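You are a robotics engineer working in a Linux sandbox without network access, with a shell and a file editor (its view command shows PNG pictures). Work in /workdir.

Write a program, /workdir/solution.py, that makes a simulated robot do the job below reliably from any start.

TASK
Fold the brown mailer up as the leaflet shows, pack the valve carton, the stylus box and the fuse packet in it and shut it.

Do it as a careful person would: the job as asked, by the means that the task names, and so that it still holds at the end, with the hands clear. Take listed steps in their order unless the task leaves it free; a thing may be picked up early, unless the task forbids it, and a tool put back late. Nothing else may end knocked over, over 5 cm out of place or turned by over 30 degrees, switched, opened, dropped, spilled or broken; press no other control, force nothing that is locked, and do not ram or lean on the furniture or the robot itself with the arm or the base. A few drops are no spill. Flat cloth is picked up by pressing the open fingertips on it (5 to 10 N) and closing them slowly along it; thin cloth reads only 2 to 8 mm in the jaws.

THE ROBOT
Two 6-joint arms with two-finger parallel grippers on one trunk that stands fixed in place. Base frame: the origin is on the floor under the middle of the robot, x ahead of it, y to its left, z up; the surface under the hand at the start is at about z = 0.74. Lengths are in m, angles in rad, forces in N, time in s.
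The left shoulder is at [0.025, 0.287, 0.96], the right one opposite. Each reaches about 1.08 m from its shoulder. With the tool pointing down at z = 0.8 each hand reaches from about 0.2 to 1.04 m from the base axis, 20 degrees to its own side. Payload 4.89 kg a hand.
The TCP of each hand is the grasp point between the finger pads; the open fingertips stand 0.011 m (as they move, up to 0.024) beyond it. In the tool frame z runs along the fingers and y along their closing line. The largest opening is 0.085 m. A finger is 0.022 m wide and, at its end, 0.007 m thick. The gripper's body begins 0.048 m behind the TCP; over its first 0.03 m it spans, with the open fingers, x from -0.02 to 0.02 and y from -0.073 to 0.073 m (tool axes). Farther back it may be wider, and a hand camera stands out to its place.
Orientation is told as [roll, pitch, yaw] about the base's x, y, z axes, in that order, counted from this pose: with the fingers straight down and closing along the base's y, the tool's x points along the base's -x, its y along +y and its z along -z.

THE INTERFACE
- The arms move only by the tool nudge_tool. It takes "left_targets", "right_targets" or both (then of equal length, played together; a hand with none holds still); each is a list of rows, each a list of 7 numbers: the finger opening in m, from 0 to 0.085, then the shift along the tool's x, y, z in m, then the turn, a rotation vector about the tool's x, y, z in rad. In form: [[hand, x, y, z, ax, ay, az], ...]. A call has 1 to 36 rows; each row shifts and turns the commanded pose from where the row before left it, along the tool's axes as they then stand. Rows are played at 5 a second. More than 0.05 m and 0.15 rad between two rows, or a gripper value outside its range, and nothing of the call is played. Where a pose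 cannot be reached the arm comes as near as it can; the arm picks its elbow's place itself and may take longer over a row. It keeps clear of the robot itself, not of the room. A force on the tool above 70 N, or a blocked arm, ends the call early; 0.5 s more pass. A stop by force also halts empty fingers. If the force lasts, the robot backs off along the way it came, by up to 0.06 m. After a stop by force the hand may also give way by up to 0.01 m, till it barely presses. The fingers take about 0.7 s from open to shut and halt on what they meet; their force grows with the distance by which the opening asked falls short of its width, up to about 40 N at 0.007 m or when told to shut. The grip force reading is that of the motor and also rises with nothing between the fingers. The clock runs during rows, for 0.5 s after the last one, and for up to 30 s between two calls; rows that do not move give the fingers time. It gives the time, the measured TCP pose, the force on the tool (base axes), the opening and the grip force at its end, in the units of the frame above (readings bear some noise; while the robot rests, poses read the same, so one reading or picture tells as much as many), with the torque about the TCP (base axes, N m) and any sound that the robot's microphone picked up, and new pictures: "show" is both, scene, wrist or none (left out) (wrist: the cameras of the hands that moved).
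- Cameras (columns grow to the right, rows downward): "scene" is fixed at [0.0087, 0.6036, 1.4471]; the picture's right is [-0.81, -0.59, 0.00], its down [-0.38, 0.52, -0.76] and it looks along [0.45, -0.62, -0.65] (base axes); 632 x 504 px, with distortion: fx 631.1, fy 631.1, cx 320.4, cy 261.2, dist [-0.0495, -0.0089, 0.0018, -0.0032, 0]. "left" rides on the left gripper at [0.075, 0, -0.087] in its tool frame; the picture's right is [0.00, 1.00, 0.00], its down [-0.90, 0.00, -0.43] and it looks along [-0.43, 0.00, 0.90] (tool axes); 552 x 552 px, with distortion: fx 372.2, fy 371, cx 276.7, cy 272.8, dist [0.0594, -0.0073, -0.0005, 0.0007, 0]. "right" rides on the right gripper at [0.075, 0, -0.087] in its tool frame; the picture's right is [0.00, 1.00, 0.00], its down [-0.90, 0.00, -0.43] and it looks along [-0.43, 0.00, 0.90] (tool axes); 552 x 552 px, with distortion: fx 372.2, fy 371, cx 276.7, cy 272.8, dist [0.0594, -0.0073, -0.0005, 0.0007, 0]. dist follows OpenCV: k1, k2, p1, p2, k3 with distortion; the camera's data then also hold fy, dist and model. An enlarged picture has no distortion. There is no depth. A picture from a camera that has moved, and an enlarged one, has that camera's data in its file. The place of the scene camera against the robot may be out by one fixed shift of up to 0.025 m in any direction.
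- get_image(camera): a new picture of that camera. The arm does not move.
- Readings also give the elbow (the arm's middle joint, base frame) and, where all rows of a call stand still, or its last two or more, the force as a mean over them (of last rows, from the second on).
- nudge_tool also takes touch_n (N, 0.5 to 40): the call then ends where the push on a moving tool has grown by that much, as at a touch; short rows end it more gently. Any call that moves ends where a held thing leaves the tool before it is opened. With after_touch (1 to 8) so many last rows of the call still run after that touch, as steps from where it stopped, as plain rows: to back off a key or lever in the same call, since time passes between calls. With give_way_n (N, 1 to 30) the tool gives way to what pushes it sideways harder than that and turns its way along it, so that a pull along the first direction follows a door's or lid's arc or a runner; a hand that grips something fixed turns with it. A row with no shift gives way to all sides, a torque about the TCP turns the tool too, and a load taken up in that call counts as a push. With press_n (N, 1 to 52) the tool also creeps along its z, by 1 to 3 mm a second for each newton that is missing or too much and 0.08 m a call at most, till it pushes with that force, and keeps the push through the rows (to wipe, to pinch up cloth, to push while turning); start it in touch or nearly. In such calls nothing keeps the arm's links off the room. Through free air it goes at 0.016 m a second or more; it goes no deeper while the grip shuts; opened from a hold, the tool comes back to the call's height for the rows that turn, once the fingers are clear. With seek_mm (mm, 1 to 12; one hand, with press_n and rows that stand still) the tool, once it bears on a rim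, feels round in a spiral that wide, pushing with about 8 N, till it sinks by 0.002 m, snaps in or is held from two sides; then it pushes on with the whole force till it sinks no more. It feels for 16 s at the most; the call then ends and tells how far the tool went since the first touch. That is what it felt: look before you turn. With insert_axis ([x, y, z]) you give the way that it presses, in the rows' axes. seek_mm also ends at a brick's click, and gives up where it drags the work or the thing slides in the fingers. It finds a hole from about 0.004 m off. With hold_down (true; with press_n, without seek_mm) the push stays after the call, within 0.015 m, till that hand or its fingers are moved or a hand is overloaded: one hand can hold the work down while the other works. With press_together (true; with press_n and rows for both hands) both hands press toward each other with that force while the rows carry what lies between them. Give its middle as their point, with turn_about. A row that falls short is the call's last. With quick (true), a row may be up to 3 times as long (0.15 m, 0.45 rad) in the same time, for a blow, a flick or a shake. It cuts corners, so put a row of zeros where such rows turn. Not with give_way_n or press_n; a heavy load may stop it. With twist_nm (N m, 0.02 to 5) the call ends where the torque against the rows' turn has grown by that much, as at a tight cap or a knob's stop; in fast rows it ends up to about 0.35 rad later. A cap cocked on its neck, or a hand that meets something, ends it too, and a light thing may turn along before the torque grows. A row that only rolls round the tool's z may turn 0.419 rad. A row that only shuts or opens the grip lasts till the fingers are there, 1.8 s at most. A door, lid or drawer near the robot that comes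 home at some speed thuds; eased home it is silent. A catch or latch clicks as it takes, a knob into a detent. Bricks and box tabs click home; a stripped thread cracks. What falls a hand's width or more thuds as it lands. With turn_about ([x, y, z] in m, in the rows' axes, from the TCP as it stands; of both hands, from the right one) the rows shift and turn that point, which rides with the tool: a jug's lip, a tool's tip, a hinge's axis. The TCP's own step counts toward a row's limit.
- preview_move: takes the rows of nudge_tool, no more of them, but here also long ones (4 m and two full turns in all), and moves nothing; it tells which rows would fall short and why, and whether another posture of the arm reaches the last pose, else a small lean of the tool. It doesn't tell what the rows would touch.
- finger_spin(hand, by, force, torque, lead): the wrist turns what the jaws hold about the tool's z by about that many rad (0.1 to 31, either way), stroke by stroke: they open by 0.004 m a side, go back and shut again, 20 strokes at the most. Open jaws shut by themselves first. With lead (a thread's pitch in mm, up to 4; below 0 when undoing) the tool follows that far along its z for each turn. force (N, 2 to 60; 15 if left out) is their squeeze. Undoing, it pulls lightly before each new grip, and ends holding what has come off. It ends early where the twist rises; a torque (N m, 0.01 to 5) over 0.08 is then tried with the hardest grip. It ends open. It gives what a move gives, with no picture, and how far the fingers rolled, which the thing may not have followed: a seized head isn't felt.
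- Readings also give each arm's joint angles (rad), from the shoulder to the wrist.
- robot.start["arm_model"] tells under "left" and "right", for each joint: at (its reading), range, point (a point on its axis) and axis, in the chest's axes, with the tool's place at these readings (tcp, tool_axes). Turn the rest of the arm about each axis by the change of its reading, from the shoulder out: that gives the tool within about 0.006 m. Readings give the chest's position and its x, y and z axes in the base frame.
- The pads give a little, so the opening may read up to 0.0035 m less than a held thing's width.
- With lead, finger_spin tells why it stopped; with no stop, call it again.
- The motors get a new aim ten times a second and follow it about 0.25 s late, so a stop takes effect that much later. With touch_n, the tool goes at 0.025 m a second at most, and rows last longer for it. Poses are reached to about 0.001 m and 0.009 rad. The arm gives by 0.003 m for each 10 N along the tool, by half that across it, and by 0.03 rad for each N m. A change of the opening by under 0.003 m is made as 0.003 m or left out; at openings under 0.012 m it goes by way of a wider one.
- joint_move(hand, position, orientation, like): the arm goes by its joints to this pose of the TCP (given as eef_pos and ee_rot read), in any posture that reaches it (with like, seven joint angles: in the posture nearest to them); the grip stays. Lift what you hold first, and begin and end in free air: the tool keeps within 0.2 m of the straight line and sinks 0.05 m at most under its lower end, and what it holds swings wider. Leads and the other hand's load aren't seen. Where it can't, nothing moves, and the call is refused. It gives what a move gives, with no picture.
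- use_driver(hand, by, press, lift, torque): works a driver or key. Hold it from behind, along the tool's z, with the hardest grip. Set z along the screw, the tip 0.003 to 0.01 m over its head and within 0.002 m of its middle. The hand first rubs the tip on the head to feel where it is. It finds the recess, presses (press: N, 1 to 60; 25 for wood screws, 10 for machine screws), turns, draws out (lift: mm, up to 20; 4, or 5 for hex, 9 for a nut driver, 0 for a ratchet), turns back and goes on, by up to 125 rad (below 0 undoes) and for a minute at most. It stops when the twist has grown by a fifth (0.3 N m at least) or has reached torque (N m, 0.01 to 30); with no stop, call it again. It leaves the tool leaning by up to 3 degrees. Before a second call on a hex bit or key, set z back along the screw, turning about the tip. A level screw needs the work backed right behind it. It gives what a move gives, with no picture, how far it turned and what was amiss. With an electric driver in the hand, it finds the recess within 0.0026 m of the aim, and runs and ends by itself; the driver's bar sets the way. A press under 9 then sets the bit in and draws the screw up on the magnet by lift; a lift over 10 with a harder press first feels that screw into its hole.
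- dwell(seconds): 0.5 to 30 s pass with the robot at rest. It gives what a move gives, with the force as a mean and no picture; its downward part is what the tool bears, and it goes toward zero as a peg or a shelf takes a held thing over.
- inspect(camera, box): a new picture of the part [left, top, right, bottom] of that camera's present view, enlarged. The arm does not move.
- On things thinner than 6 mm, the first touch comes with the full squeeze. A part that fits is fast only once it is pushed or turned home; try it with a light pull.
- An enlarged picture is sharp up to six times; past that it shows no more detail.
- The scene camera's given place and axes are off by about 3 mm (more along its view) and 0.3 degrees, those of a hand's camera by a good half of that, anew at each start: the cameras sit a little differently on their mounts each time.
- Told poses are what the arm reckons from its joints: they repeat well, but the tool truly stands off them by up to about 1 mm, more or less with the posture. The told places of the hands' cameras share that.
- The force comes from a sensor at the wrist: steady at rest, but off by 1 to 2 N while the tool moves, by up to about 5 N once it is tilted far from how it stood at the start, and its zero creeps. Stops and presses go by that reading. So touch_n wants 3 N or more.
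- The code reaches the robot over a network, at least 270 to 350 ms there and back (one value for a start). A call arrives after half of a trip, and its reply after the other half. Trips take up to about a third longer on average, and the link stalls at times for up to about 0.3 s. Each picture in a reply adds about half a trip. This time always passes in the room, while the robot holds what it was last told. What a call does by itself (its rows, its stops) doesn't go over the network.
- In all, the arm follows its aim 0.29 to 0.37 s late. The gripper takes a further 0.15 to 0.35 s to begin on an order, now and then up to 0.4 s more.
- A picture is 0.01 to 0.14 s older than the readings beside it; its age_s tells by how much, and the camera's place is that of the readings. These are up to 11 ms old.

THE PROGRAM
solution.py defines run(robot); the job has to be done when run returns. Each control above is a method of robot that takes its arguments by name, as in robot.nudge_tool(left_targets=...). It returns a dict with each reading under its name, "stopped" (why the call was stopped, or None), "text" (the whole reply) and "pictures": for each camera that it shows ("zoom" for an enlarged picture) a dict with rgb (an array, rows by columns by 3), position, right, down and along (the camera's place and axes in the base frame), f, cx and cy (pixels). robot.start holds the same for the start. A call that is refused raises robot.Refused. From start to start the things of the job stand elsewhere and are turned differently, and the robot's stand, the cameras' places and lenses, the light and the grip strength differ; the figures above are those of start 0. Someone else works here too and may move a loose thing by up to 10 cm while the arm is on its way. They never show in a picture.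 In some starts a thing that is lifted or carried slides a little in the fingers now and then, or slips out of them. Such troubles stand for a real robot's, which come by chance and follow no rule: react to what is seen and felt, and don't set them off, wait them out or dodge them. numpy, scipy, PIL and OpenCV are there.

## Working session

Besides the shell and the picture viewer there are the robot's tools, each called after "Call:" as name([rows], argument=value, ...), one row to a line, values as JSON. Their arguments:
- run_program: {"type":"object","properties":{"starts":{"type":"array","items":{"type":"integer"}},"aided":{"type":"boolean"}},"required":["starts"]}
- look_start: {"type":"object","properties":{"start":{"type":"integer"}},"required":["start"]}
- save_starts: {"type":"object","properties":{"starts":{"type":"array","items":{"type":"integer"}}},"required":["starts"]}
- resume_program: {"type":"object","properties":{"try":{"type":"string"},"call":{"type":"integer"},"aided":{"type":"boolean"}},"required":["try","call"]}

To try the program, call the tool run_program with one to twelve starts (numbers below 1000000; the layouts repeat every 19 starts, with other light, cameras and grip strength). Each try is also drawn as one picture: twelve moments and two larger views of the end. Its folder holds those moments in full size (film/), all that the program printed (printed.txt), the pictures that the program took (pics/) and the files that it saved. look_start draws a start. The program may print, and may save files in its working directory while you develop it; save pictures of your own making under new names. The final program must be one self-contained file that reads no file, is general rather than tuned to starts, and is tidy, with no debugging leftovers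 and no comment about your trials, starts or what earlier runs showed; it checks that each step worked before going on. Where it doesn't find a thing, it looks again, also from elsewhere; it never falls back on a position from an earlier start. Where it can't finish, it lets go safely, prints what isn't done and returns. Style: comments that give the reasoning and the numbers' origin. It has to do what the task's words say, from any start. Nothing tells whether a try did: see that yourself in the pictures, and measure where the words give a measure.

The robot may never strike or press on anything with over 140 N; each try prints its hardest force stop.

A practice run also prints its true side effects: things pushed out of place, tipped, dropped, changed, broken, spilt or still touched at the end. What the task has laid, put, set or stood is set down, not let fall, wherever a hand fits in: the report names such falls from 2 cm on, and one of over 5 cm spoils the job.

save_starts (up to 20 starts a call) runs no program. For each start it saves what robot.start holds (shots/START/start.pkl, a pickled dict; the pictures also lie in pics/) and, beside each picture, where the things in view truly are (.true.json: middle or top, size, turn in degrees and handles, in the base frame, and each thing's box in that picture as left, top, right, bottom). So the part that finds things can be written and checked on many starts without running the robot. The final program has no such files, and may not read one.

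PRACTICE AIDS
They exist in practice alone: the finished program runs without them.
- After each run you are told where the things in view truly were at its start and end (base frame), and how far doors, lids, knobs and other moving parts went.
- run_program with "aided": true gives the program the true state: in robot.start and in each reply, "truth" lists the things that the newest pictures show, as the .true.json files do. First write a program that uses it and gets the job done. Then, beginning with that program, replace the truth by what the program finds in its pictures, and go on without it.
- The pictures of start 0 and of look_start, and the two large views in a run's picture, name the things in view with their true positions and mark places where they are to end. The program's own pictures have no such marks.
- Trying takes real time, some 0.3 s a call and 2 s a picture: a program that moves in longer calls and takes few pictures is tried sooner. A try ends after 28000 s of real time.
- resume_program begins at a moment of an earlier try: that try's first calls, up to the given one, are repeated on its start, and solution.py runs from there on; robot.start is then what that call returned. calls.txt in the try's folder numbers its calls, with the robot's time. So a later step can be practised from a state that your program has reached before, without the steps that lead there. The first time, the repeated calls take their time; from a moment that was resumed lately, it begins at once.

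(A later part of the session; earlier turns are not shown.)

View /tmp/a.png

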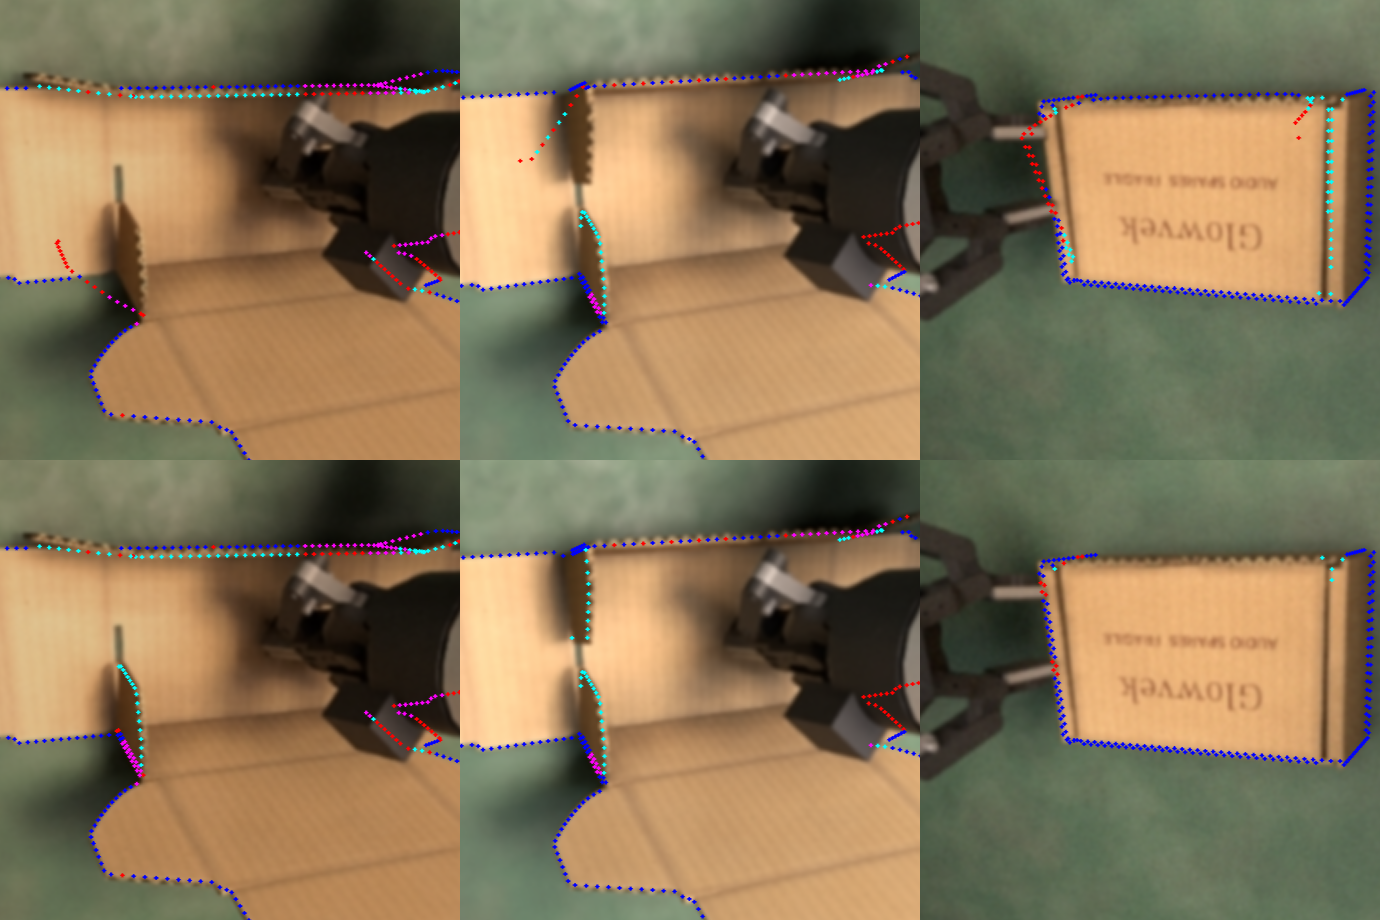

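```bash
cd /workdir/dev; wc -l n_*.py; cat n_geo.py n_see.py
```

```text
   44 n_dbg.py
  136 n_geo.py
  118 n_hook.py
  391 n_job.py
  270 n_moves.py
  109 n_rig.py
  175 n_see.py
   96 n_things.py
 1339 total
import re

import cv2
import numpy as np
from scipy.optimize import least_squares
from scipy.spatial.transform import Rotation as Rot

EX, EY, EZ = np.eye(3)
R0 = np.diag([-1.0, 1.0, -1.0])
HANDS = ('left', 'right')
TABLE = 740.0
T = 2.7


class Failed(Exception):
    """A step that cannot be finished; the text says which."""


def rot(axis, deg):
    return Rot.from_rotvec(np.radians(deg) * np.asarray(axis, float)).as_matrix()


def cs(deg):
    return np.cos(np.radians(deg)), np.sin(np.radians(deg))


def wrap(deg, period=360):
    return (deg + period / 2) % period - period / 2


def unit(v):
    return v / np.maximum(np.linalg.norm(v, axis=-1, keepdims=True), 1e-9)


def dot(a, b):
    return (a * b).sum(-1)


def reach(w):
    y = 37 - (85 - w) / 2
    return 11 + np.sqrt(57.5 ** 2 - y * y) - 44


def attitude(twist, lean):
    return Rot.from_rotvec([-lean[1], lean[0], 0], degrees=True).as_matrix() @ rot(EZ, twist) @ R0


def twist_lean(R):
    up = -R[:, 2]
    lean = unit(up[:2]) * np.degrees(np.arctan2(np.hypot(*up[:2]), up[2]))
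    spin = Rot.from_rotvec([lean[1], -lean[0], 0], degrees=True).as_matrix() @ R @ R0
    return np.degrees(np.arctan2(spin[1, 0], spin[0, 0])), lean


class Pose:
    def __init__(self, p, R, w):
        self.p, self.R, self.w = np.asarray(p, float), R, w

    def moved(self, d=0, w=None):
        return Pose(self.p + d, self.R, self.w if w is None else w)

    @property
    def tips(self):
        return self.p + self.R[:, 2] * reach(self.w)


class Frame:
    def __init__(self, x, y, yaw, k=1):
        self.o, self.yaw, self.k = np.array([x, y, TABLE], float), yaw, k
        self.M = rot(EZ, yaw) @ np.diag([k, 1.0, 1.0])
        self.near, self.far = ('right', 'left')[::k]

    def side(self, k):
        return Frame(*self.o[:2], self.yaw, k)

    def pt(self, p):
        return self.o + np.asarray(p, float) @ self.M.T

    def inv(self, P):
        return (np.asarray(P) - self.o) @ self.M

    def tool(self, p, cam=-90, lean=(0, 0), w=0.0, at=(0, 0, 0)):
        R = attitude(cam + 180, lean)
        tcp = np.asarray(p, float) - R @ (np.asarray(at, float) + [0, 0, reach(w)])
        return Pose(self.pt(tcp), self.M @ R @ np.diag([1.0, self.k, 1.0]), w)

    def gaze(self, p, cam=-90, lean=(0, 0), away=320):
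        return self.tool(p, cam, lean, 85, at=(-23, 0, away))


def mirrored(outline, kx, ky=1):
    return [(kx * x, ky * y) for x, y in outline]


def whole(half):
    return half + mirrored(half, -1)[::-1]


EAR = [(85, 55), (127.3, 55), (131.3, 59.3), (131.3, 92.3), (106, 106), (85, 107.5)]
WING = [(77, 112), (85, 112.7), (93, 116), (101, 121.5), (110, 131), (118, 141), (126, 153.5), (126, 185), (77, 203.3)]
PANELS = {
    'floor': (None, None, None, whole([(88.2, -51.5), (88.2, 51.5)])),
    'front wall': ('floor', (0, -51.5), -EX, whole([(85, -109.7), (85, -51.5)])),
    'back wall': ('floor', (0, 51.5), EX, whole([(85, 51.5), (85, 109.7)])),
    'lid': ('back wall', (0, 109.7), EX, whole([(77, 109.7), (77, 209.2)])),
    'tuck flap': ('lid', (0, 209.2), EX, whole([(73, 209.2), (73, 240), (71.3, 248.4), (66.5, 255.5), (59.4, 260.3), (51, 262)])),
}
for side_, k_ in (('left', -1), ('right', 1)):
    for name_, parent_, x_, outline_ in (
            ('front ear', 'front wall', 85, mirrored(EAR, 1, -1)),
            ('back ear', 'back wall', 85, EAR),
            ('outer wall', 'floor', 88.2, [(88.2, -53.5), (146.4, -53.5), (146.4, 53.5), (88.2, 53.5)]),
            ('wall top', side_ + ' outer wall', 146.4, [(146.4, -49.8), (153.2, -49.5), (153.2, 49.5), (146.4, 49.8)]),
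            ('inner wall', side_ + ' wall top', 153.2, [(153.2, -49.5), (209, -46.4), (209, 46.4), (153.2, 49.5)]),
            ('lid wing', 'lid', 77, WING)):
        PANELS[f'{side_} {name_}'] = (parent_, (k_ * x_, 0), -k_ * EY, mirrored(outline_, k_))
CREASES = list(PANELS)[1:]


def placed(angles):
    out = {'floor': (np.eye(3), EZ * T / 2)}
    for name in CREASES:
        parent, point, axis, _ = PANELS[name]
        (Rp, tp), R, p = out[parent], rot(axis, angles.get(name, 0.0)), np.array([*point, 0.0])
        out[name] = (Rp @ R, tp + Rp @ (p - R @ p))
    return out


def on(angles, name, x, y, z=0.0):
    R, t = placed(angles)[name]
    return R @ np.array([x, y, z], float) + t


def facing(angles, name):
    return -placed(angles)[name][0][:, 2]


class View:
    """A hand camera's picture without its distortion."""

    def __init__(self, pic, hand):
        self.hand = hand
        self.K = np.array([[pic['f'], 0, pic['cx']], [0, pic['fy'], pic['cy']], [0, 0, 1]])
        self.told = np.array(pic['position']) * 1000, np.array([pic['right'], pic['down'], pic['along']])
        self.rgb = cv2.GaussianBlur(cv2.undistort(np.float32(pic['rgb']), self.K, np.array(pic['dist'])), (0, 0), 0.7)
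        r, g, b = np.moveaxis(self.rgb + 2, -1, 0)
        warm = np.log(r / g) + 0.3 * np.clip((r - 215) / 35, 0, 1)
        card = np.clip((warm - 0.05) / 0.08, 0, 1) * np.clip((np.log(r / b) - 0.1) / 0.08, 0, 1) * np.clip((r - 28) / 8, 0, 1)
        table = np.clip((0.1 - warm) / 0.06, 0, 1) * np.clip((np.log(g / b) - 0.04) / 0.06, 0, 1) * np.clip((g - 28) / 8, 0, 1)
        self.kind = np.dstack([card, table]).astype(np.float32)
        self.mount(np.zeros(6))

    def mount(self, error):
        eye, axes = self.told
        self.eye, self.axes = eye + error[:3] @ axes, rot(error[3:], 1).T @ axes
        return self

    def without(self, hand):
        """Blanks out the other hand: balls along its axis, from the fingers to the wrist."""
        for back, radius in ((-10, 20), (20, 35), (70, 66), (120, 55), (170, 50), (220, 55), (270, 65)):
            ball = hand.p - hand.R[:, 2] * back
            depth = (ball - self.eye) @ self.axes[2]
            if depth > 2 * radius:
                cv2.circle(self.kind, np.int32(self.project(ball)).tolist(), int(radius * self.K[0, 0] / depth), (0, 0), -1)
        return self

    def project(self, P):
        q = (P - self.eye) @ self.axes.T @ self.K.T
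        return q[..., :2] / np.maximum(q[..., 2:], 1)

    def ground(self, px, z=TABLE):
        ray = np.concatenate([px, np.ones_like(px[..., :1])], -1) @ np.linalg.inv(self.K).T @ self.axes
        return self.eye + ray * (z - self.eye[2]) / np.minimum(ray[..., 2:], -0.05)


def sample(image, px):
    return cv2.remap(image, np.float32(px), None, cv2.INTER_LINEAR)


def outline_points():
    """Points every 5 mm round each panel, and each panel's bounding planes."""
    points, planes = [], []
    for i, (_, _, _, outline) in enumerate(PANELS.values()):
        V = np.c_[outline, np.zeros(len(outline))]
        planes.append([(*EZ, T / 2), (*-EZ, T / 2)])
        for a, b in zip(V, np.roll(V, -1, 0)):
            out = unit(np.cross(b - a, EZ))
            out *= np.sign(out @ (a - V.mean(0)))
            planes[-1].append((*out, out @ a))
            n = round(np.linalg.norm(b - a) / 5)
            points += [(i, *(a + (b - a) * (j + 0.5) / n), *out) for j in range(n)]
    points = np.array(points)
    return points[:, 0].astype(int), points[:, 1:4], points[:, 4:], [np.array(p) for p in planes]


PANEL_OF, EDGE_AT, EDGE_OUT, PLANES = outline_points()
CARRIES = np.eye(len(PANELS), dtype=bool)
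for i_, name_ in enumerate(CREASES, 1):
    CARRIES[:, i_] |= CARRIES[:, list(PANELS).index(PANELS[name_][0])]


LOWEST = np.array([-2 if PANELS[name][0] == 'floor' else -60 for name in CREASES])


def edges(view, F, angles):
    """The card's edges that this view should show."""
    parts = [(F.M @ R, F.pt(t)) for R, t in placed(angles).values()]
    R, t = (np.array(v)[PANEL_OF] for v in zip(*parts))
    P, out = np.einsum('nij,nj->ni', R, EDGE_AT) + t, np.einsum('nij,nj->ni', R, EDGE_OUT)
    face = R[:, :, 2] * np.sign(dot(R[:, :, 2], view.eye - P))[:, None]
    P = P + face * T / 2
    ray = P - view.eye
    across = unit(np.cross(np.cross(out, face), ray))
    across *= np.sign(dot(across, out))[:, None]
    length = np.linalg.norm(ray, axis=1)
    rays = unit(ray + across * length[:, None] * np.array([0.008, -0.002])[:, None, None])
    hit = np.full((2, len(P)), np.inf)
    for i, ((Ri, ti), planes) in enumerate(zip(parts, PLANES)):
        rate = rays @ Ri @ planes[:, :3].T + 1e-12
        at = (planes[:, 3] - planes[:, :3] @ ((view.eye - ti) @ Ri)) / rate
        enter, leave = np.where(rate < 0, at, 0).max(-1), np.where(rate > 0, at, np.inf).min(-1)
        hit = np.where((enter < leave) & (PANEL_OF != i), np.minimum(hit, enter), hit)
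    px = view.project(P)
    sight = ray / length[:, None]
    oblique = (np.abs(dot(np.cross(out, face), sight)) < 0.97) & ((dot(face, sight) < -0.06) | (dot(out, sight) < -0.5))
    keep = (hit[0] > length + 10) & (hit[1] > length - 10) & oblique & (np.abs(px - 275.5) < 268).all(1)
    step = view.project(P + across) - px
    along = unit(view.project(P + np.cross(out, face)) - px)
    normal = along[:, ::-1] * [1, -1]
    normal *= np.sign(dot(normal, step))[:, None]
    gain = across * dot(normal, step)[:, None]
    return P[keep], px[keep], normal[keep], gain[keep], np.isinf(hit[0])[keep], PANEL_OF[keep], parts


def match(view, px, normal, skyline, span):
    """How far (px) along its normal each edge is really seen, whether it is, and whether it could be."""
    u = np.arange(-span - 3, span + 4.0)
    at = px[:, None] + normal[:, None] * u[:, None]
    rgb, kind = sample(view.rgb, at), sample(view.kind, at)
    contrast = np.abs(rgb[:, 2:] - rgb[:, :-2]).sum(-1) / np.sqrt(rgb[:, 1:-1].sum(-1) + 30)
    beyond = np.where(skyline[:, None], kind[:, 6:, 1], kind[:, 6:, 0])
    peak = contrast[:, 2:-2]
    crest = (peak >= contrast[:, 1:-3]) & (peak >= contrast[:, 3:-1])
    score = crest * np.minimum(peak, 5) * kind[:, :-6, 0] * beyond * (1 - 0.5 * (u[3:-3] / span) ** 2)
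    j, n = score.argmax(1), np.arange(len(px))
    a, b, c = (contrast[n, j + d] for d in (1, 2, 3))
    shift = u[j + 3] + np.clip(0.5 * (c - a) / np.maximum(2 * b - a - c, 1e-6), -0.5, 0.5)
    clear = np.minimum(kind[:, span].sum(1), kind[:, span + 6].sum(1)) > 0.6
    return shift, score[n, j] > np.where(skyline, 0.5, 1.0), clear


class Shape:
    """Where the mailer lies and how far each crease is folded."""

    def __init__(self, F, angles):
        self.F, self.angles = F, {name: angles.get(name, 0.0) for name in CREASES}

    def __getitem__(self, name):
        return self.angles[name]


def refine(views, guess, slack, spans=(12, 12, 8, 5, 3, 3, 2), error=None):
    """Gauss-Newton on the edges. slack: how far (deg) each crease may be from the guess."""
    start = np.r_[guess.F.o[:2], guess.F.yaw, [guess[n] for n in CREASES], np.zeros(6)]
    sigma = np.r_[20, 20, 10, [slack.get(n, 0.3) for n in CREASES], np.full(6, 1e-4) if error is None else error]
    s = start.copy()
    for span in spans:
        shape = Shape(Frame(*s[:3]), dict(zip(CREASES, s[3:])))
        H, b = np.diag(sigma ** -2), (start - s) / sigma ** 2
        shape.found, shape.missed = np.zeros((2, len(PANELS)))
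        for view in views:
            if error is not None:
                view.mount(s[-6:])
            P, px, normal, gain, skyline, panel, parts = edges(view, shape.F, shape.angles)
            if not len(P):
                continue
            shift, found, clear = match(view, px, normal, skyline, span)
            turn = lambda axis, point: np.radians(dot(gain, np.cross(axis, P - point)))
            J = [gain[:, 0], gain[:, 1], turn(EZ, shape.F.o)]
            for i, name in enumerate(CREASES, 1):
                (R, t), (_, point, axis, _) = parts[i], PANELS[name]
                J.append(turn(R @ axis, R @ [*point, 0] + t) * CARRIES[i, panel])
            J = np.array(J + [-gain @ a for a in view.axes] + [-turn(a, view.eye) for a in view.axes])
            weight = found * np.where(skyline, 1, 0.3) / (1 + (shift / (0.35 * span)) ** 2)
            H, b = H + J * weight @ J.T, b + J @ (weight * shift)
            np.add.at(shape.found, panel, found)
            np.add.at(shape.missed, panel, clear & ~found)
        s += np.linalg.solve(H, b)
        s[3:-6] = np.maximum(s[3:-6], LOWEST)
    shape.F, shape.angles, shape.error = Frame(*s[:3]), dict(zip(CREASES, s[3:])), s[-6:]
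    shape.score = shape.found.sum() - shape.missed.sum()
    shape.sound = shape.found.sum() > max(70, 2.5 * shape.missed.sum())
    return shape


def search(views, guess, span, turn):
    """The shift (up to span) and turn of this shape that best puts card inside its outline and table outside."""
    steps = np.arange(-span, span + 1, 10)
    shifts = np.stack(np.meshgrid(steps, steps, 0), -1).reshape(-1, 1, 3)
    best = (-np.inf, guess.F)
    for yaw in guess.F.yaw + np.arange(-turn, turn + 1, 5):
        F, total = Frame(*guess.F.o[:2], yaw), np.zeros(len(shifts))
        for view in views:
            P, _, _, gain, skyline, _, _ = edges(view, F, guess.angles)
            P, out = P[skyline][::3], 9 * unit(gain[skyline][::3])
            if len(P):
                inside, outside = (sample(view.kind, view.project(P + d + shifts)) for d in (-out, out))
                total += (inside[..., 0] * outside[..., 1]).sum(1)
        best = max(best, (total.max(), Frame(*(F.o + shifts[total.argmax(), 0])[:2], yaw)), key=lambda c: c[0])
    return Shape(best[1], guess.angles)
```

```bash
cd /workdir/dev; cat n_things.py n_rig.py
```

```text
SIZES = {'valve carton': (72, 24, 24), 'stylus box': (52, 36, 18), 'fuse packet': (46, 38, 17)}
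CUBE = np.array([(x, y, z) for x in (-0.5, 0.5) for y in (-0.5, 0.5) for z in (0, 1)])
COMPASS = np.array(cs(np.arange(0, 360, 15)))


class Item:
    def __init__(self, x, y, yaw, size):
        self.at, self.yaw, self.size = np.array([x, y]), wrap(yaw, 180), size

    def frame(self):
        """Its long side lies along this frame's Y, as it will in the mailer."""
        return Frame(*self.at, self.yaw - 90)


def tint(view, name):
    r, g, b = np.log(np.moveaxis(view.rgb + 4, -1, 0))
    if name == 'stylus box':
        return (b - g > 0.04) & (b - r > 0.15)
    if name == 'fuse packet':
        return (r - g > 0.25) & (r - g > 2 * (g - b))
    return (g - b - 1.2 * (r - g) > 0.38) & (r - g > -0.02)


def cover(view, shape):
    """The pixels that the mailer covers."""
    mask = np.zeros(view.rgb.shape[:2], np.uint8)
    for name, (R, t) in placed(shape.angles).items():
        corners = np.array([(x, y, z) for x, y in PANELS[name][3] for z in (-T, T)]) @ R.T + t
        cv2.fillConvexPoly(mask, cv2.convexHull(np.int32(view.project(shape.F.pt(corners)).round())), 1)
    return cv2.dilate(mask, np.ones((7, 7))) > 0


def spot_item(views, name, shape):
    """The box of this size and colour that best explains a patch lying on the table, or None."""
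    a, b, c = SIZES[name]
    best, least = None, 2.2
    for view in views:
        seed = tint(view, name)
        mask = (seed | (view.kind[..., 0] > 0.5)) & ~cover(view, shape) if name == 'valve carton' else seed
        mask = cv2.morphologyEx(np.uint8(mask), cv2.MORPH_CLOSE, np.ones((3, 3)))
        mask = cv2.morphologyEx(mask, cv2.MORPH_OPEN, np.ones((3, 3)))
        _, labels, stats, middles = cv2.connectedComponentsWithStats(mask)
        for i in np.flatnonzero(stats[1:, 4] > 200) + 1:
            patch, middle = labels == i, view.ground(middles[i], TABLE + c / 2)
            scale = (middle - view.eye) @ view.axes[2] / view.K[0, 0]
            if not 0.5 * b * c < stats[i, 4] * scale ** 2 < 3 * a * b or seed[patch].mean() < 0.1:
                continue
            ring = cv2.dilate(np.uint8(patch), np.ones((13, 13))) > cv2.dilate(np.uint8(patch), np.ones((7, 7)))
            if view.kind[ring, 1].mean() < 0.35:
                continue
            extent = (np.argwhere(patch)[:, ::-1] @ COMPASS).max(0)
            for size, doubt in (((a, b, c), 0), ((a, c, b), 0.6), ((b, c, a), 0.6)):
                def misfit(s):
                    gap = (view.project(Frame(*s).pt(CUBE * size)) @ COMPASS).max(0) - extent
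                    return (gap - np.clip(gap.mean(), -1.5, 1.5)) * scale
                for yaw in (0, 60, 120):
                    fit = least_squares(misfit, [*middle[:2], yaw], diff_step=1e-4, max_nfev=30)
                    error = np.sqrt(np.mean(fit.fun ** 2)) + doubt
                    if error < least:
                        best, least = Item(*fit.x, size), error
    if best: best.error = least
    return best


GRID = np.stack(np.meshgrid(np.arange(100, 1100, 5), np.arange(-700, 700, 5), TABLE, indexing='ij'), -1)[:, :, 0]


def map_room(views, blank, items):
    """How far each grid point is from anything but bare table, the blank and the items; and the leaflet's points."""
    green, paper = np.zeros((2, *GRID.shape[:2]), bool)
    for view in views:
        r, g, b = np.moveaxis(sample(view.rgb, view.project(GRID)), -1, 0)
        known = sample(np.uint8(cover(view, blank)), view.project(GRID)) > 0
        green |= known | (g > r) & (g > 1.1 * b) & (r < 230) & (g > 35)
        paper |= (r >= g) & (r > 130)
    for item in items:
        green |= np.linalg.norm(GRID[..., :2] - item.at, axis=-1) < 55
    paper = cv2.morphologyEx(np.uint8(paper & ~green), cv2.MORPH_CLOSE, np.ones((3, 3)))
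    paper = cv2.morphologyEx(paper, cv2.MORPH_OPEN, np.ones((5, 5)))
    ahead = (GRID[..., 0] > blank.F.o[0] + 100) & (np.abs(GRID[..., 1]) < 420)
    _, labels, stats, _ = cv2.connectedComponentsWithStats(paper * np.uint8(ahead))
    leaflet = np.isin(labels, np.flatnonzero(stats[1:, 4] > 400) + 1)
    green = cv2.morphologyEx(np.uint8(green), cv2.MORPH_CLOSE, np.ones((5, 5))) & ~leaflet
    return 5 * cv2.distanceTransform(np.pad(green, 1), cv2.DIST_L2, 5)[1:-1, 1:-1], GRID[leaflet]


def spot_near(view, name, F, bounds):
    """The low and high corner (mailer frame) of the patch of this item's colour within these bounds, or None."""
    mask = cv2.morphologyEx(np.uint8(tint(view, name)), cv2.MORPH_OPEN, np.ones((2, 2)))
    px = np.argwhere(mask)
    q = F.inv(view.ground(px[:, ::-1].astype(float), TABLE + T + SIZES[name][2]))[:, :2]
    patch = cv2.connectedComponents(cv2.dilate(mask, np.ones((9, 9))))[1][tuple(px.T)]
    within = (np.abs(q) < bounds).all(1)
    q = q[within & (patch == np.bincount(patch[within], minlength=1).argmax())]
    return np.percentile(q, [1, 99], axis=0) if len(q) > 250 else None

class Stuck(Exception):
    """A move that met something unexpected, or missed what it should have met."""


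class Rig:
    def __init__(self, robot):
        self.robot, self.last = robot, robot.start
        self.cmd = {h: self.pose(h) for h in HANDS}
        self.trail = {h: [] for h in HANDS}

    def width(self, h):
        return self.last[h + '_width'] * 1000

    def pose(self, h):
        R = Rot.from_euler('xyz', self.last[h + '_ee_rot']).as_matrix() @ R0
        return Pose(np.array(self.last[h + '_eef_pos']) * 1000, R, float(np.clip(self.width(h), 0, 85)))

    def force(self, h):
        return np.array(self.last.get(h + '_mean force', self.last[h + '_ft_force']))

    def resync(self, h):
        self.cmd[h] = self.pose(h).moved(w=self.cmd[h].w)

    def path(self, h, poses, step=45, turn=8):
        out, a = [], self.cmd[h]
        for b in poses:
            (ta, la), (tb, lb) = twist_lean(a.R), twist_lean(b.R)
            swing = np.hypot(tb - ta, np.linalg.norm(lb - la))
            n = int(max(1, np.ceil(np.linalg.norm(b.p - a.p) / step), np.ceil(swing / turn)))
            for u in np.arange(1, n + 1) / n:
                out.append(Pose(a.p + (b.p - a.p) * u, attitude(ta + (tb - ta) * u, la + (lb - la) * u), b.w))
            a = b
        return out

    def rows(self, h, path):
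        rows, a = [], self.cmd[h]
        for b in path:
            turn = Rot.from_matrix(a.R.T @ b.R).as_rotvec()
            rows.append([float(v) for v in (b.w / 1000, *(a.R.T @ (b.p - a.p) / 1000), *turn)])
            a = b
        return rows

    def play(self, paths, carrying=False, roughly=False, show='none', **options):
        """Plays the hands' paths together. True if a touch that was asked for ended them."""
        n = max(map(len, paths.values()))
        paths = {h: p + p[-1:] * (n - len(p)) for h, p in paths.items()}
        for i in range(0, n, 36):
            self.last = self.robot.nudge_tool(**{h + '_targets': self.rows(h, p[i:i + 36]) for h, p in paths.items()},
                                              show=show if i + 36 >= n else 'none', **options)
            stop = self.last['stopped']
            row = re.search(r'row (\d+)', stop or '')
            done = min(n, i + (36 if not stop else int(row[1]) - 1 if row else 0))
            short = False
            for h, p in paths.items():
                self.trail[h] += p[i:done]
                self.cmd[h] = p[min(done, n - 1) if stop else done - 1]
                beyond = h + ' hand out of reach' in self.last['text']
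                short |= beyond and np.linalg.norm(self.pose(h).p - self.cmd[h].p) > 5
                if stop or beyond or 'press_n' in options:
                    self.resync(h)
            if short and not stop and not roughly:
                raise Stuck('a place is out of reach')
            if stop and 'left the tool' in stop and not carrying:
                rest = {h: self.path(h, p[done:done + 1]) + p[done + 1:] for h, p in paths.items()}
                return self.play(rest, carrying, roughly, show, **options)
            if stop and ('touch_n' not in options or 'left the tool' in stop):
                raise Stuck(stop)
            if stop:
                return True
        return False

    def go(self, h, *poses, step=45, turn=8, **options):
        return self.play({h: self.path(h, poses, step, turn)}, **options)

    def raised(self, pose, z):
        return pose.moved(EZ * max(0, TABLE + z - pose.tips[2]))

    def over(self, h, pose, z, *then, **options):
        """Up till the tips are z over the table, across, and down to the pose."""
        return self.go(h, self.raised(self.cmd[h], z), self.raised(pose, z), pose, *then, **options)

    def touch(self, h, pose, newton=5, **options):
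        """Goes toward the pose till something is felt; gives the height that was left."""
        self.go(h, pose, step=2, touch_n=newton, **options)
        return self.pose(h).p[2] - pose.p[2]

    def press(self, h, newton, path=None, **options):
        a = self.cmd[h]
        self.play({h: path or [a] * 6}, press_n=newton, insert_axis=[float(v) for v in a.R.T @ -EZ], **options)

    def let_go(self, h):
        self.resync(h)
        a = self.cmd[h].moved(w=min(85, self.cmd[h].w + 10 * (self.cmd[h].w > 0)))
        self.play({h: [a.moved(EZ * z) for z in (0, 10, 20, 25, 25)]}, roughly=True)
        self.resync(h)

    def back_out(self, h):
        """The way that the hand came in is the one way known to be open."""
        try:
            if self.trail[h]:
                self.go(h, *self.trail[h][::-1], roughly=True)
        except Stuck:
            self.let_go(h)

    def wait(self, seconds):
        for left in range(seconds, 0, -30):
            self.last = self.robot.dwell(seconds=min(left, 30))
```

```bash
cd /workdir/dev; cat n_moves.py
```

```text
TIP = np.array([(x, y, 0.0) for x in (-11, 11) for y in (-7, 7)] + [(x, y, -6.0) for x in (-8, 8) for y in (-12, 12)])
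FINGER = np.array([(0, 0, 0), (0, 7, 0), (0, 12, -6)], float)


def against(S, P, n, cam, lean):
    """Shut fingertips bearing on the plane through P with outward normal n."""
    R = attitude(cam + 180, lean)
    corners = TIP[:4 if abs(R[:, 0] @ n) > 0.95 else 8] @ R.T
    return S.tool(P - (corners @ n).min() * n, cam, lean)


def land(g, h, at, over, clear=27):
    """Feels down from this clear height to where at(0) would touch; gives how much higher it was met."""
    g.over(h, at(clear), over, at(clear))
    dz = g.touch(h, at(-5)) - 5.3
    if not -4.5 < dz < 5:
        raise Stuck(f'met a surface {dz:.0f} mm off its height')
    return dz


def preload(g, h, at, newton):
    """Pushes the fingertips on an edge; at(mm) is the pose that far into it. Gives the depth that yields this force."""
    free, depth = g.force(h), newton / 2.2
    g.go(h, at(-5), *[at(depth - 1)] * 3, step=4)
    felt = (free - g.force(h)) @ unit(at(1).p - at(0).p)
    depth += np.clip((newton - felt) / 2.2 - 1, -3, 3)
    g.go(h, *[at(depth)] * 2)
    return depth


def holding(S, place, z):
    if place == 'flat floor':
        return S.tool([10, 0, T + z], 180, (-25, 0), 50, at=(11, 0, 0))
    if place == 'side panel':
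        return S.tool([-172, 0, T + z], 180, (-15, 0), 50, at=(11, 0, 0))
    if place == 'front of floor':
        return S.tool([-30, -22, T + z], 180, (-37, 0), at=(11, 0, 0))
    if place == 'floor':
        return against(S, np.array([-20, 1, T + z]), EZ, -132, (-10, -6))
    return S.tool([-89.5, -18, 60.5 + z], 180, (-15, 0), 36, at=(-3.5, 0, 0))


def drag(g, frames, corners):
    """Each hand stands in one of the corners between an ear and a side panel; the card goes where they go."""
    cam = -90 if abs(wrap(frames[0].yaw + wrap(frames[-1].yaw - frames[0].yaw) / 2 + 90)) < 90 else 90

    def at(h, F, z, play=3):
        return Frame(*F.pt([*np.multiply(corners[h], (138.3 + play, 64.5 + play)), 0])[:2], F.yaw + cam + 90).tool([0, 0, z])
    dz = {h: land(g, h, lambda z: at(h, frames[0], z, 9), 110) + 0.5 for h in HANDS}
    g.play({h: [at(h, frames[0], dz[h], 9)] + [at(h, F, dz[h]) for F in frames + frames[-1:]]
            + [at(h, frames[-1], z, 9) for z in (1, 10, 40, 80)] for h in HANDS})


def lift_lid(g, S, seen):
    h = S.near

    def at(t, out, dz=0):
        edge = on({'back wall': t, 'lid': min(10, t * 0.7)}, 'lid', 73, 227, -T / 2)
        return S.tool(edge + EX * out + EZ * dz, -90, (np.interp(t, [0, 12, 50], [3.5, 12, 25]), 0), 50, at=(0, -25, 0))
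    t0 = max(0, (seen['back wall'] + 0.66 * seen['lid']) / 1.46)
    t0, dz = (0, land(g, h, lambda z: at(0, 7, z), 120)) if t0 < 1.5 else (t0, 0)
    if t0:
        g.over(h, at(t0, 25), 150)
    g.go(h, at(t0, 6, dz), *[at(t0, -7, dz)] * 2, step=4)
    g.go(h, *[at(t, -7 - min(t, 40) * 0.08, dz) for t in (2, 5, 9, 14, 20, 27, 34, 41, 48, 55, 62, 70) if t > t0])
    g.go(h, at(60, -9), at(50, -8), at(42, -6), at(36, -2), at(32, 10), at(32, 80), step=20)


def swing_lid(g, S, seen):
    h = S.near

    def at(t, lid=8, out=0):
        lean = np.interp(t, [40, 80, 120], [25, 5, 0])
        point = on({'back wall': t, 'lid': lid}, 'lid', 96, 200, -T / 2)
        slope = np.array([0, *cs(max(t + lid, 90 - lean))])
        return S.tool(point - 20 * slope + EY * out, 0, (0, lean), 50, at=(0, -25, 0))
    t0 = seen['back wall'] + 0.6 * seen['lid'] - 4
    g.over(h, at(t0, 0, 20).moved(S.M @ [70, 0, 20]), 200, at(t0, 0, 20), at(t0, 0))
    g.go(h, *map(at, np.arange(t0, 139, 7)[1:]), at(139), at(139))
    g.go(h, *map(at, np.arange(132, 55, -8)), at(58).moved(S.M @ [70, 0, 0]))


def back_push(S, t, out=0):
    a = {'back wall': t}
    lean = (np.interp(t, [120, 160], [48, 35]), np.interp(t, [50, 80, 110], [38, 18, 0]))
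    return against(S, on(a, 'back wall', 58, 98, -T / 2 - out), facing(a, 'back wall'), -90, lean)


def bend_back(g, S, seen, peak, dwell):
    h, aside = S.near, S.M @ [110, 0, 20]
    at = lambda t, out=0: back_push(S, t, out)
    t0 = min(seen['back wall'] - 6, 72)
    g.over(h, at(t0, 10).moved(aside), 170)
    g.go(h, at(t0, 10), step=25)
    g.go(h, *map(at, np.arange(t0, peak, 7)), at(peak), at(peak))
    g.wait(dwell)
    g.go(h, *map(at, np.arange(peak, t0, -6)), at(t0, 5), at(t0, 5).moved(aside))


def prise_front(g, S, seen):
    h = S.near

    def at(t, depth, dz, out=0):
        edge = on({'front wall': t}, 'front wall', -22, -109.7 + depth, -T / 2)
        return against(S, edge + [0, -out, dz], -EY, -90, (5, -2))
    g.go(h, S.tool([110, -120, 150]))
    t0 = seen['front wall'] * (seen['front wall'] > 3)
    dz = land(g, h, lambda z: at(0, -7, z), 80)
    depth = preload(g, h, lambda mm: at(t0, mm, dz), 16)
    g.go(h, *[at(t, depth, dz) for t in np.linspace(t0, 55, 12)[1:]])
    g.go(h, at(55, 0, dz + 10, 10), at(55, 0, dz + 5, 40), step=10)
    g.go(h, S.tool([110, -120, 110]))


def front_push(S, t, x, out=0):
    a, lean = {'front wall': t}, (15, -np.interp(t, [30, 80, 120], [15, 8, 5]))
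    if t < 90 + lean[1]:
        R = attitude(90, lean)
        P, n = on(a, 'front wall', x, -109.7, -T / 2) + R[:, 2] * np.interp(t, [15, 30], [8, 14]), R[:, 0]
    else:
        P, n = on(a, 'front wall', x, -97.7, -T / 2), facing(a, 'front wall')
    return against(S, P - EY * out, n, -90, lean)


def bend_front(g, S, seen, peak, dwell, x):
    h = S.near
    at = lambda t, out=0: front_push(S, t, x, out)
    t0 = np.clip(seen['front wall'] - 4, 20, 70)
    g.go(h, S.tool([110, -120, 150]))
    g.over(h, at(t0, 20), 90, at(t0))
    g.go(h, *map(at, np.arange(t0, peak, 6)), at(peak), at(peak))
    g.wait(dwell)
    g.go(h, *map(at, np.arange(peak, 70, -7)), at(70, 20), at(70, 20).moved(EZ * 50), S.tool([110, -120, 110]))


def fold_ear(g, S, end, seen, dwell):
    h, name, ky = S.near, f'right {end} ear', 1 if end == 'back' else -1
    cam, lean_x, lean_y = {'back': ([0, -30, -60, -90, -105, -105], [32, 32, 30, 25, 18, 15], [15, 5, -5, -12, -18, -25]),
                           'front': ([-75, -90, -90, -90, -90, -80], [22, 20, 18, 16, 16, 20], [-6, -8, -5, -3, -3, 4])}[end]

    def at(t):
        a = {end + ' wall': seen[end + ' wall'] - 2, name: t}
        f = lambda values: np.interp(t, [-30, 10, 35, 60, 95, 160], values)
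        return against(S, on(a, name, 119, ky * 66.5, -T / 2), facing(a, name), f(cam), (f(lean_x), f(lean_y)))
    g.over(h, at(-42).moved(S.M @ [70, 0, 10]), 170, at(-42).moved(S.M @ [20, 0, 3]), at(-42))
    g.go(h, *map(at, np.linspace(-42, 164, 21)[1:]), at(164))
    g.wait(dwell)
    g.go(h, *map(at, np.linspace(164, 75, 9)[1:]), at(75).moved(S.M @ [70, 0, 0]))


def lift_side(g, S, seen):
    h = S.near
    at = lambda x, z, lean=0, up=0: S.tool([x, 0, z], 0, (lean, 0), at=(-11, 0, -up))
    dz = land(g, h, lambda z: at(219, z), 100)
    g.go(h, at(218, dz), *[at(209, dz)] * 2, step=4)
    g.go(h, *[at(209 - z * z / 155, z + dz) for z in (4, 9, 15, 22, 28, 33, 33)])
    g.go(h, *[at(209 - z * z / 155 + out, z + dz) for z, out in ((27, 0), (21, 0.5), (15, 1), (11, 2), (8, 4), (6, 8))], at(220, 3), at(220, dz))

    def arc(t, r, lean):
        c, s = cs(t)
        return at(88.2 + r * c, r * s + dz, lean, 10)
    g.go(h, *[arc(*p) for p in ((4.8, 122, 0), (4.8, 120.5, 0), (8, 120, 3), (12, 120, 12), (16, 119.5, 22), (21, 119, 32), (28, 118, 40),
                                (35, 116, 45), (42, 114, 45), (50, 112, 45), (60, 112, 45), (70, 112, 45), (80, 112, 45), (80, 112, 45))])
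    g.go(h, *[arc(t, 112, 45) for t in (70, 60, 50, 40, 30)], arc(28, 150, 45), step=20)


def roll_side(g, S, seen):
    h = S.near

    def at(outer, top, inner, s, lean, outside=None):
        a = {'right outer wall': outer, 'right wall top': top, 'right inner wall': inner}
        profile = FINGER @ attitude(90, (lean, 0)).T
        P = on(a, 'right inner wall', 153.2 + s, 0, -T / 2) - profile[np.argmin(profile @ facing(a, 'right inner wall'))]
        w = 60 if outside is None else (outside - P[0]) / cs(lean)[0]
        return S.tool(P, -90, (lean, -8), w, at=(0, w / 2, 0))
    g.over(h, at(30, 0, 0, 46, 20).moved(S.M @ [50, 0, 0]), 150, at(35, 0, 0, 46, 20))
    g.go(h, *[at(*p) for p in ((50, 3, 3, 46, 20), (70, 5, 5, 46, 15), (90, 7, 6, 48, 10), (92, 15, 12, 50, 10), (92, 35, 13, 50, 10))], step=8)
    for p in ((92, 60, 13, 50, 10), (91, 80, 13, 46, 10), (90, 96, 14, 42, 10), (90, 98, 30, 42, 8, 91), (90, 98, 45, 42, 5, 91),
              (90, 95, 62, 42, 3, 91), (90, 86, 82, 42, 0, 90.5), (90, 82, 94, 42, 0, 90), (90, 86, 96, 42, 0, 89.5)):
        g.go(h, at(*p), at(*p), step=8)
    pinch = lambda z, w: S.tool([85, 0, z], -90, (0, -8), w)
    for z in (17, 14):
        g.go(h, *[pinch(z, 7)] * 3, step=8)
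    g.go(h, *[pinch(14, 30)] * 3, pinch(120, 30))


def seat(g, S):
    at = lambda z: S.tool([85, -5, z], -90, (0, -6))
    g.over(S.near, at(72), 110, at(72))
    height = 54 + g.touch(S.near, at(54), 22)
    g.go(S.near, at(70), at(110))
    return height


def push_item(g, h, F, span, way):
    at = lambda x, z: F.tool([x, np.clip(span[:, 1].mean(), -5, 8), T + z], -90, (0, -9))
    near, far = np.sort(way * span[:, 0])
    start, end = way * np.clip(near - 22, -45, 45), way * (54 - (far - near))
    g.go(h, g.cmd[h].moved(w=0))
    g.over(h, at(start, 32), 110, at(start, 32))
    if g.touch(h, at(start, 5), 6) < 3:
        g.touch(h, at(end, 5), 8)
        g.go(h, at(end - 8 * way, 5))


def shove(g, h, F, shift):
    way = np.sign(shift)
    at = lambda x, z: F.tool([way * x, 4, z], -90, (0, -9))
    g.go(h, g.cmd[h].moved(w=0))
    g.over(h, at(45, 45), 110, at(45, 45))
    g.go(h, at(67 + abs(shift), 45), at(52 + abs(shift), 45), step=8)


def fold_flap(g, S, seen):
    h = S.near

    def at(t, w, out=0):
        a = {'back wall': seen['back wall'], 'lid': seen['lid'], 'tuck flap': t}
        return S.tool(on(a, 'tuck flap', 47 + out, 245.2), 90 + sum(a.values()), (90, 0)).moved(w=w)
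    t0 = seen['tuck flap']
    g.over(h, at(t0, 60, 60), 180)
    g.go(h, *[at(t0, 60)] * 2, step=20)
    g.go(h, *[at(t0, 0)] * 6)
    g.go(h, *[at(t, 0) for t in np.r_[np.arange(t0, 105, 6), 105, 105]])
    g.go(h, *[at(t, 0) for t in np.linspace(105, 60, 7)])
    g.go(h, *[at(60, 30)] * 4, at(60, 30, 60))


def fold_wing(g, S, dwell):
    h = S.near

    def at(t):
        f = lambda values: np.interp(t, [0, 30, 90, 130, 170], values)
        a = {'back wall': f([87, 90, 88, 84, 81]), 'lid': f([0, 8, 0, -3, -6]), 'right lid wing': t}
        return against(S, on(a, 'right lid wing', 113, 157.7, -T / 2), facing(a, 'right lid wing'),
                       f([180, 180, 165, 145, 130]), (f([55, 55, 55, 50, 42]), f([5, 0, -18, -38, -50])))
    g.over(h, at(-30).moved(S.M @ [50, 0, 20]), 170, at(-30).moved(S.M @ [25, 0, 5]), at(-30))
    g.go(h, *map(at, np.linspace(-30, 165, 25)[1:]), at(165))
    g.wait(dwell)
    g.go(h, *map(at, np.linspace(165, 75, 10)[1:]), at(75).moved(S.M @ [45, 0, 10]))


def tuck_flap(g, S, seen):
    h, w = S.near, 50

    def at(lid, flap, s, out=0):
        a = {'back wall': 90, 'lid': lid, 'tuck flap': flap}
        off_lid = s * cs(flap)[1] + T / 2 * (1 - cs(flap)[0])
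        lean = (6, min(15, 90 - lid - np.degrees(np.arcsin(off_lid / w))))
        profile = FINGER @ attitude(180, lean).T
        P = on(a, 'tuck flap', 22, 209.2 + s, -T / 2 - out) - profile[np.argmin(profile @ facing(a, 'tuck flap'))]
        return S.tool(P, 0, lean, w, at=(0, w / 2, 0))
    lid, flap = seen['lid'] + seen['back wall'] - 90, min(seen['tuck flap'], 70)
    bent = np.clip(lid + 2, 33, 50)
    g.over(h, at(lid, flap - 5, 44, 12), 250)
    g.go(h, *[at(lid + (bent - lid) * u, *p) for u, p in ((0, (flap, 44)), (0.2, (76, 43)), (0.5, (88, 38)), (0.8, (101, 33)), (1, (113, 30)))], step=6)
    g.go(h, *[at(*p) for p in ((bent, 114, 30), (45 + bent / 10, 114, 30), (55, 114, 30), (59, 113, 30), (63, 111, 30), (67, 107, 29))], step=4)
    press_lid(g, S, 67)


def press_lid(g, S, start, dwell=15):
    h, w = S.near, 50

    def at(lid, out=0):
        y = np.interp(lid - start, [0, 6, 14], [160, 175, 184])
        return S.tool(on({'back wall': 90, 'lid': lid}, 'lid', 22, y, -T / 2 - out), 0, (6, np.interp(lid, [67, 80], [-12, 3])), w, at=(0, -w / 2, 0))
    g.go(h, *map(at, np.r_[np.arange(start, 92, 3), 92, 94, 94]), step=5)
    g.wait(dwell)
    g.go(h, at(85), at(85).moved(EZ * 60), step=8)
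```

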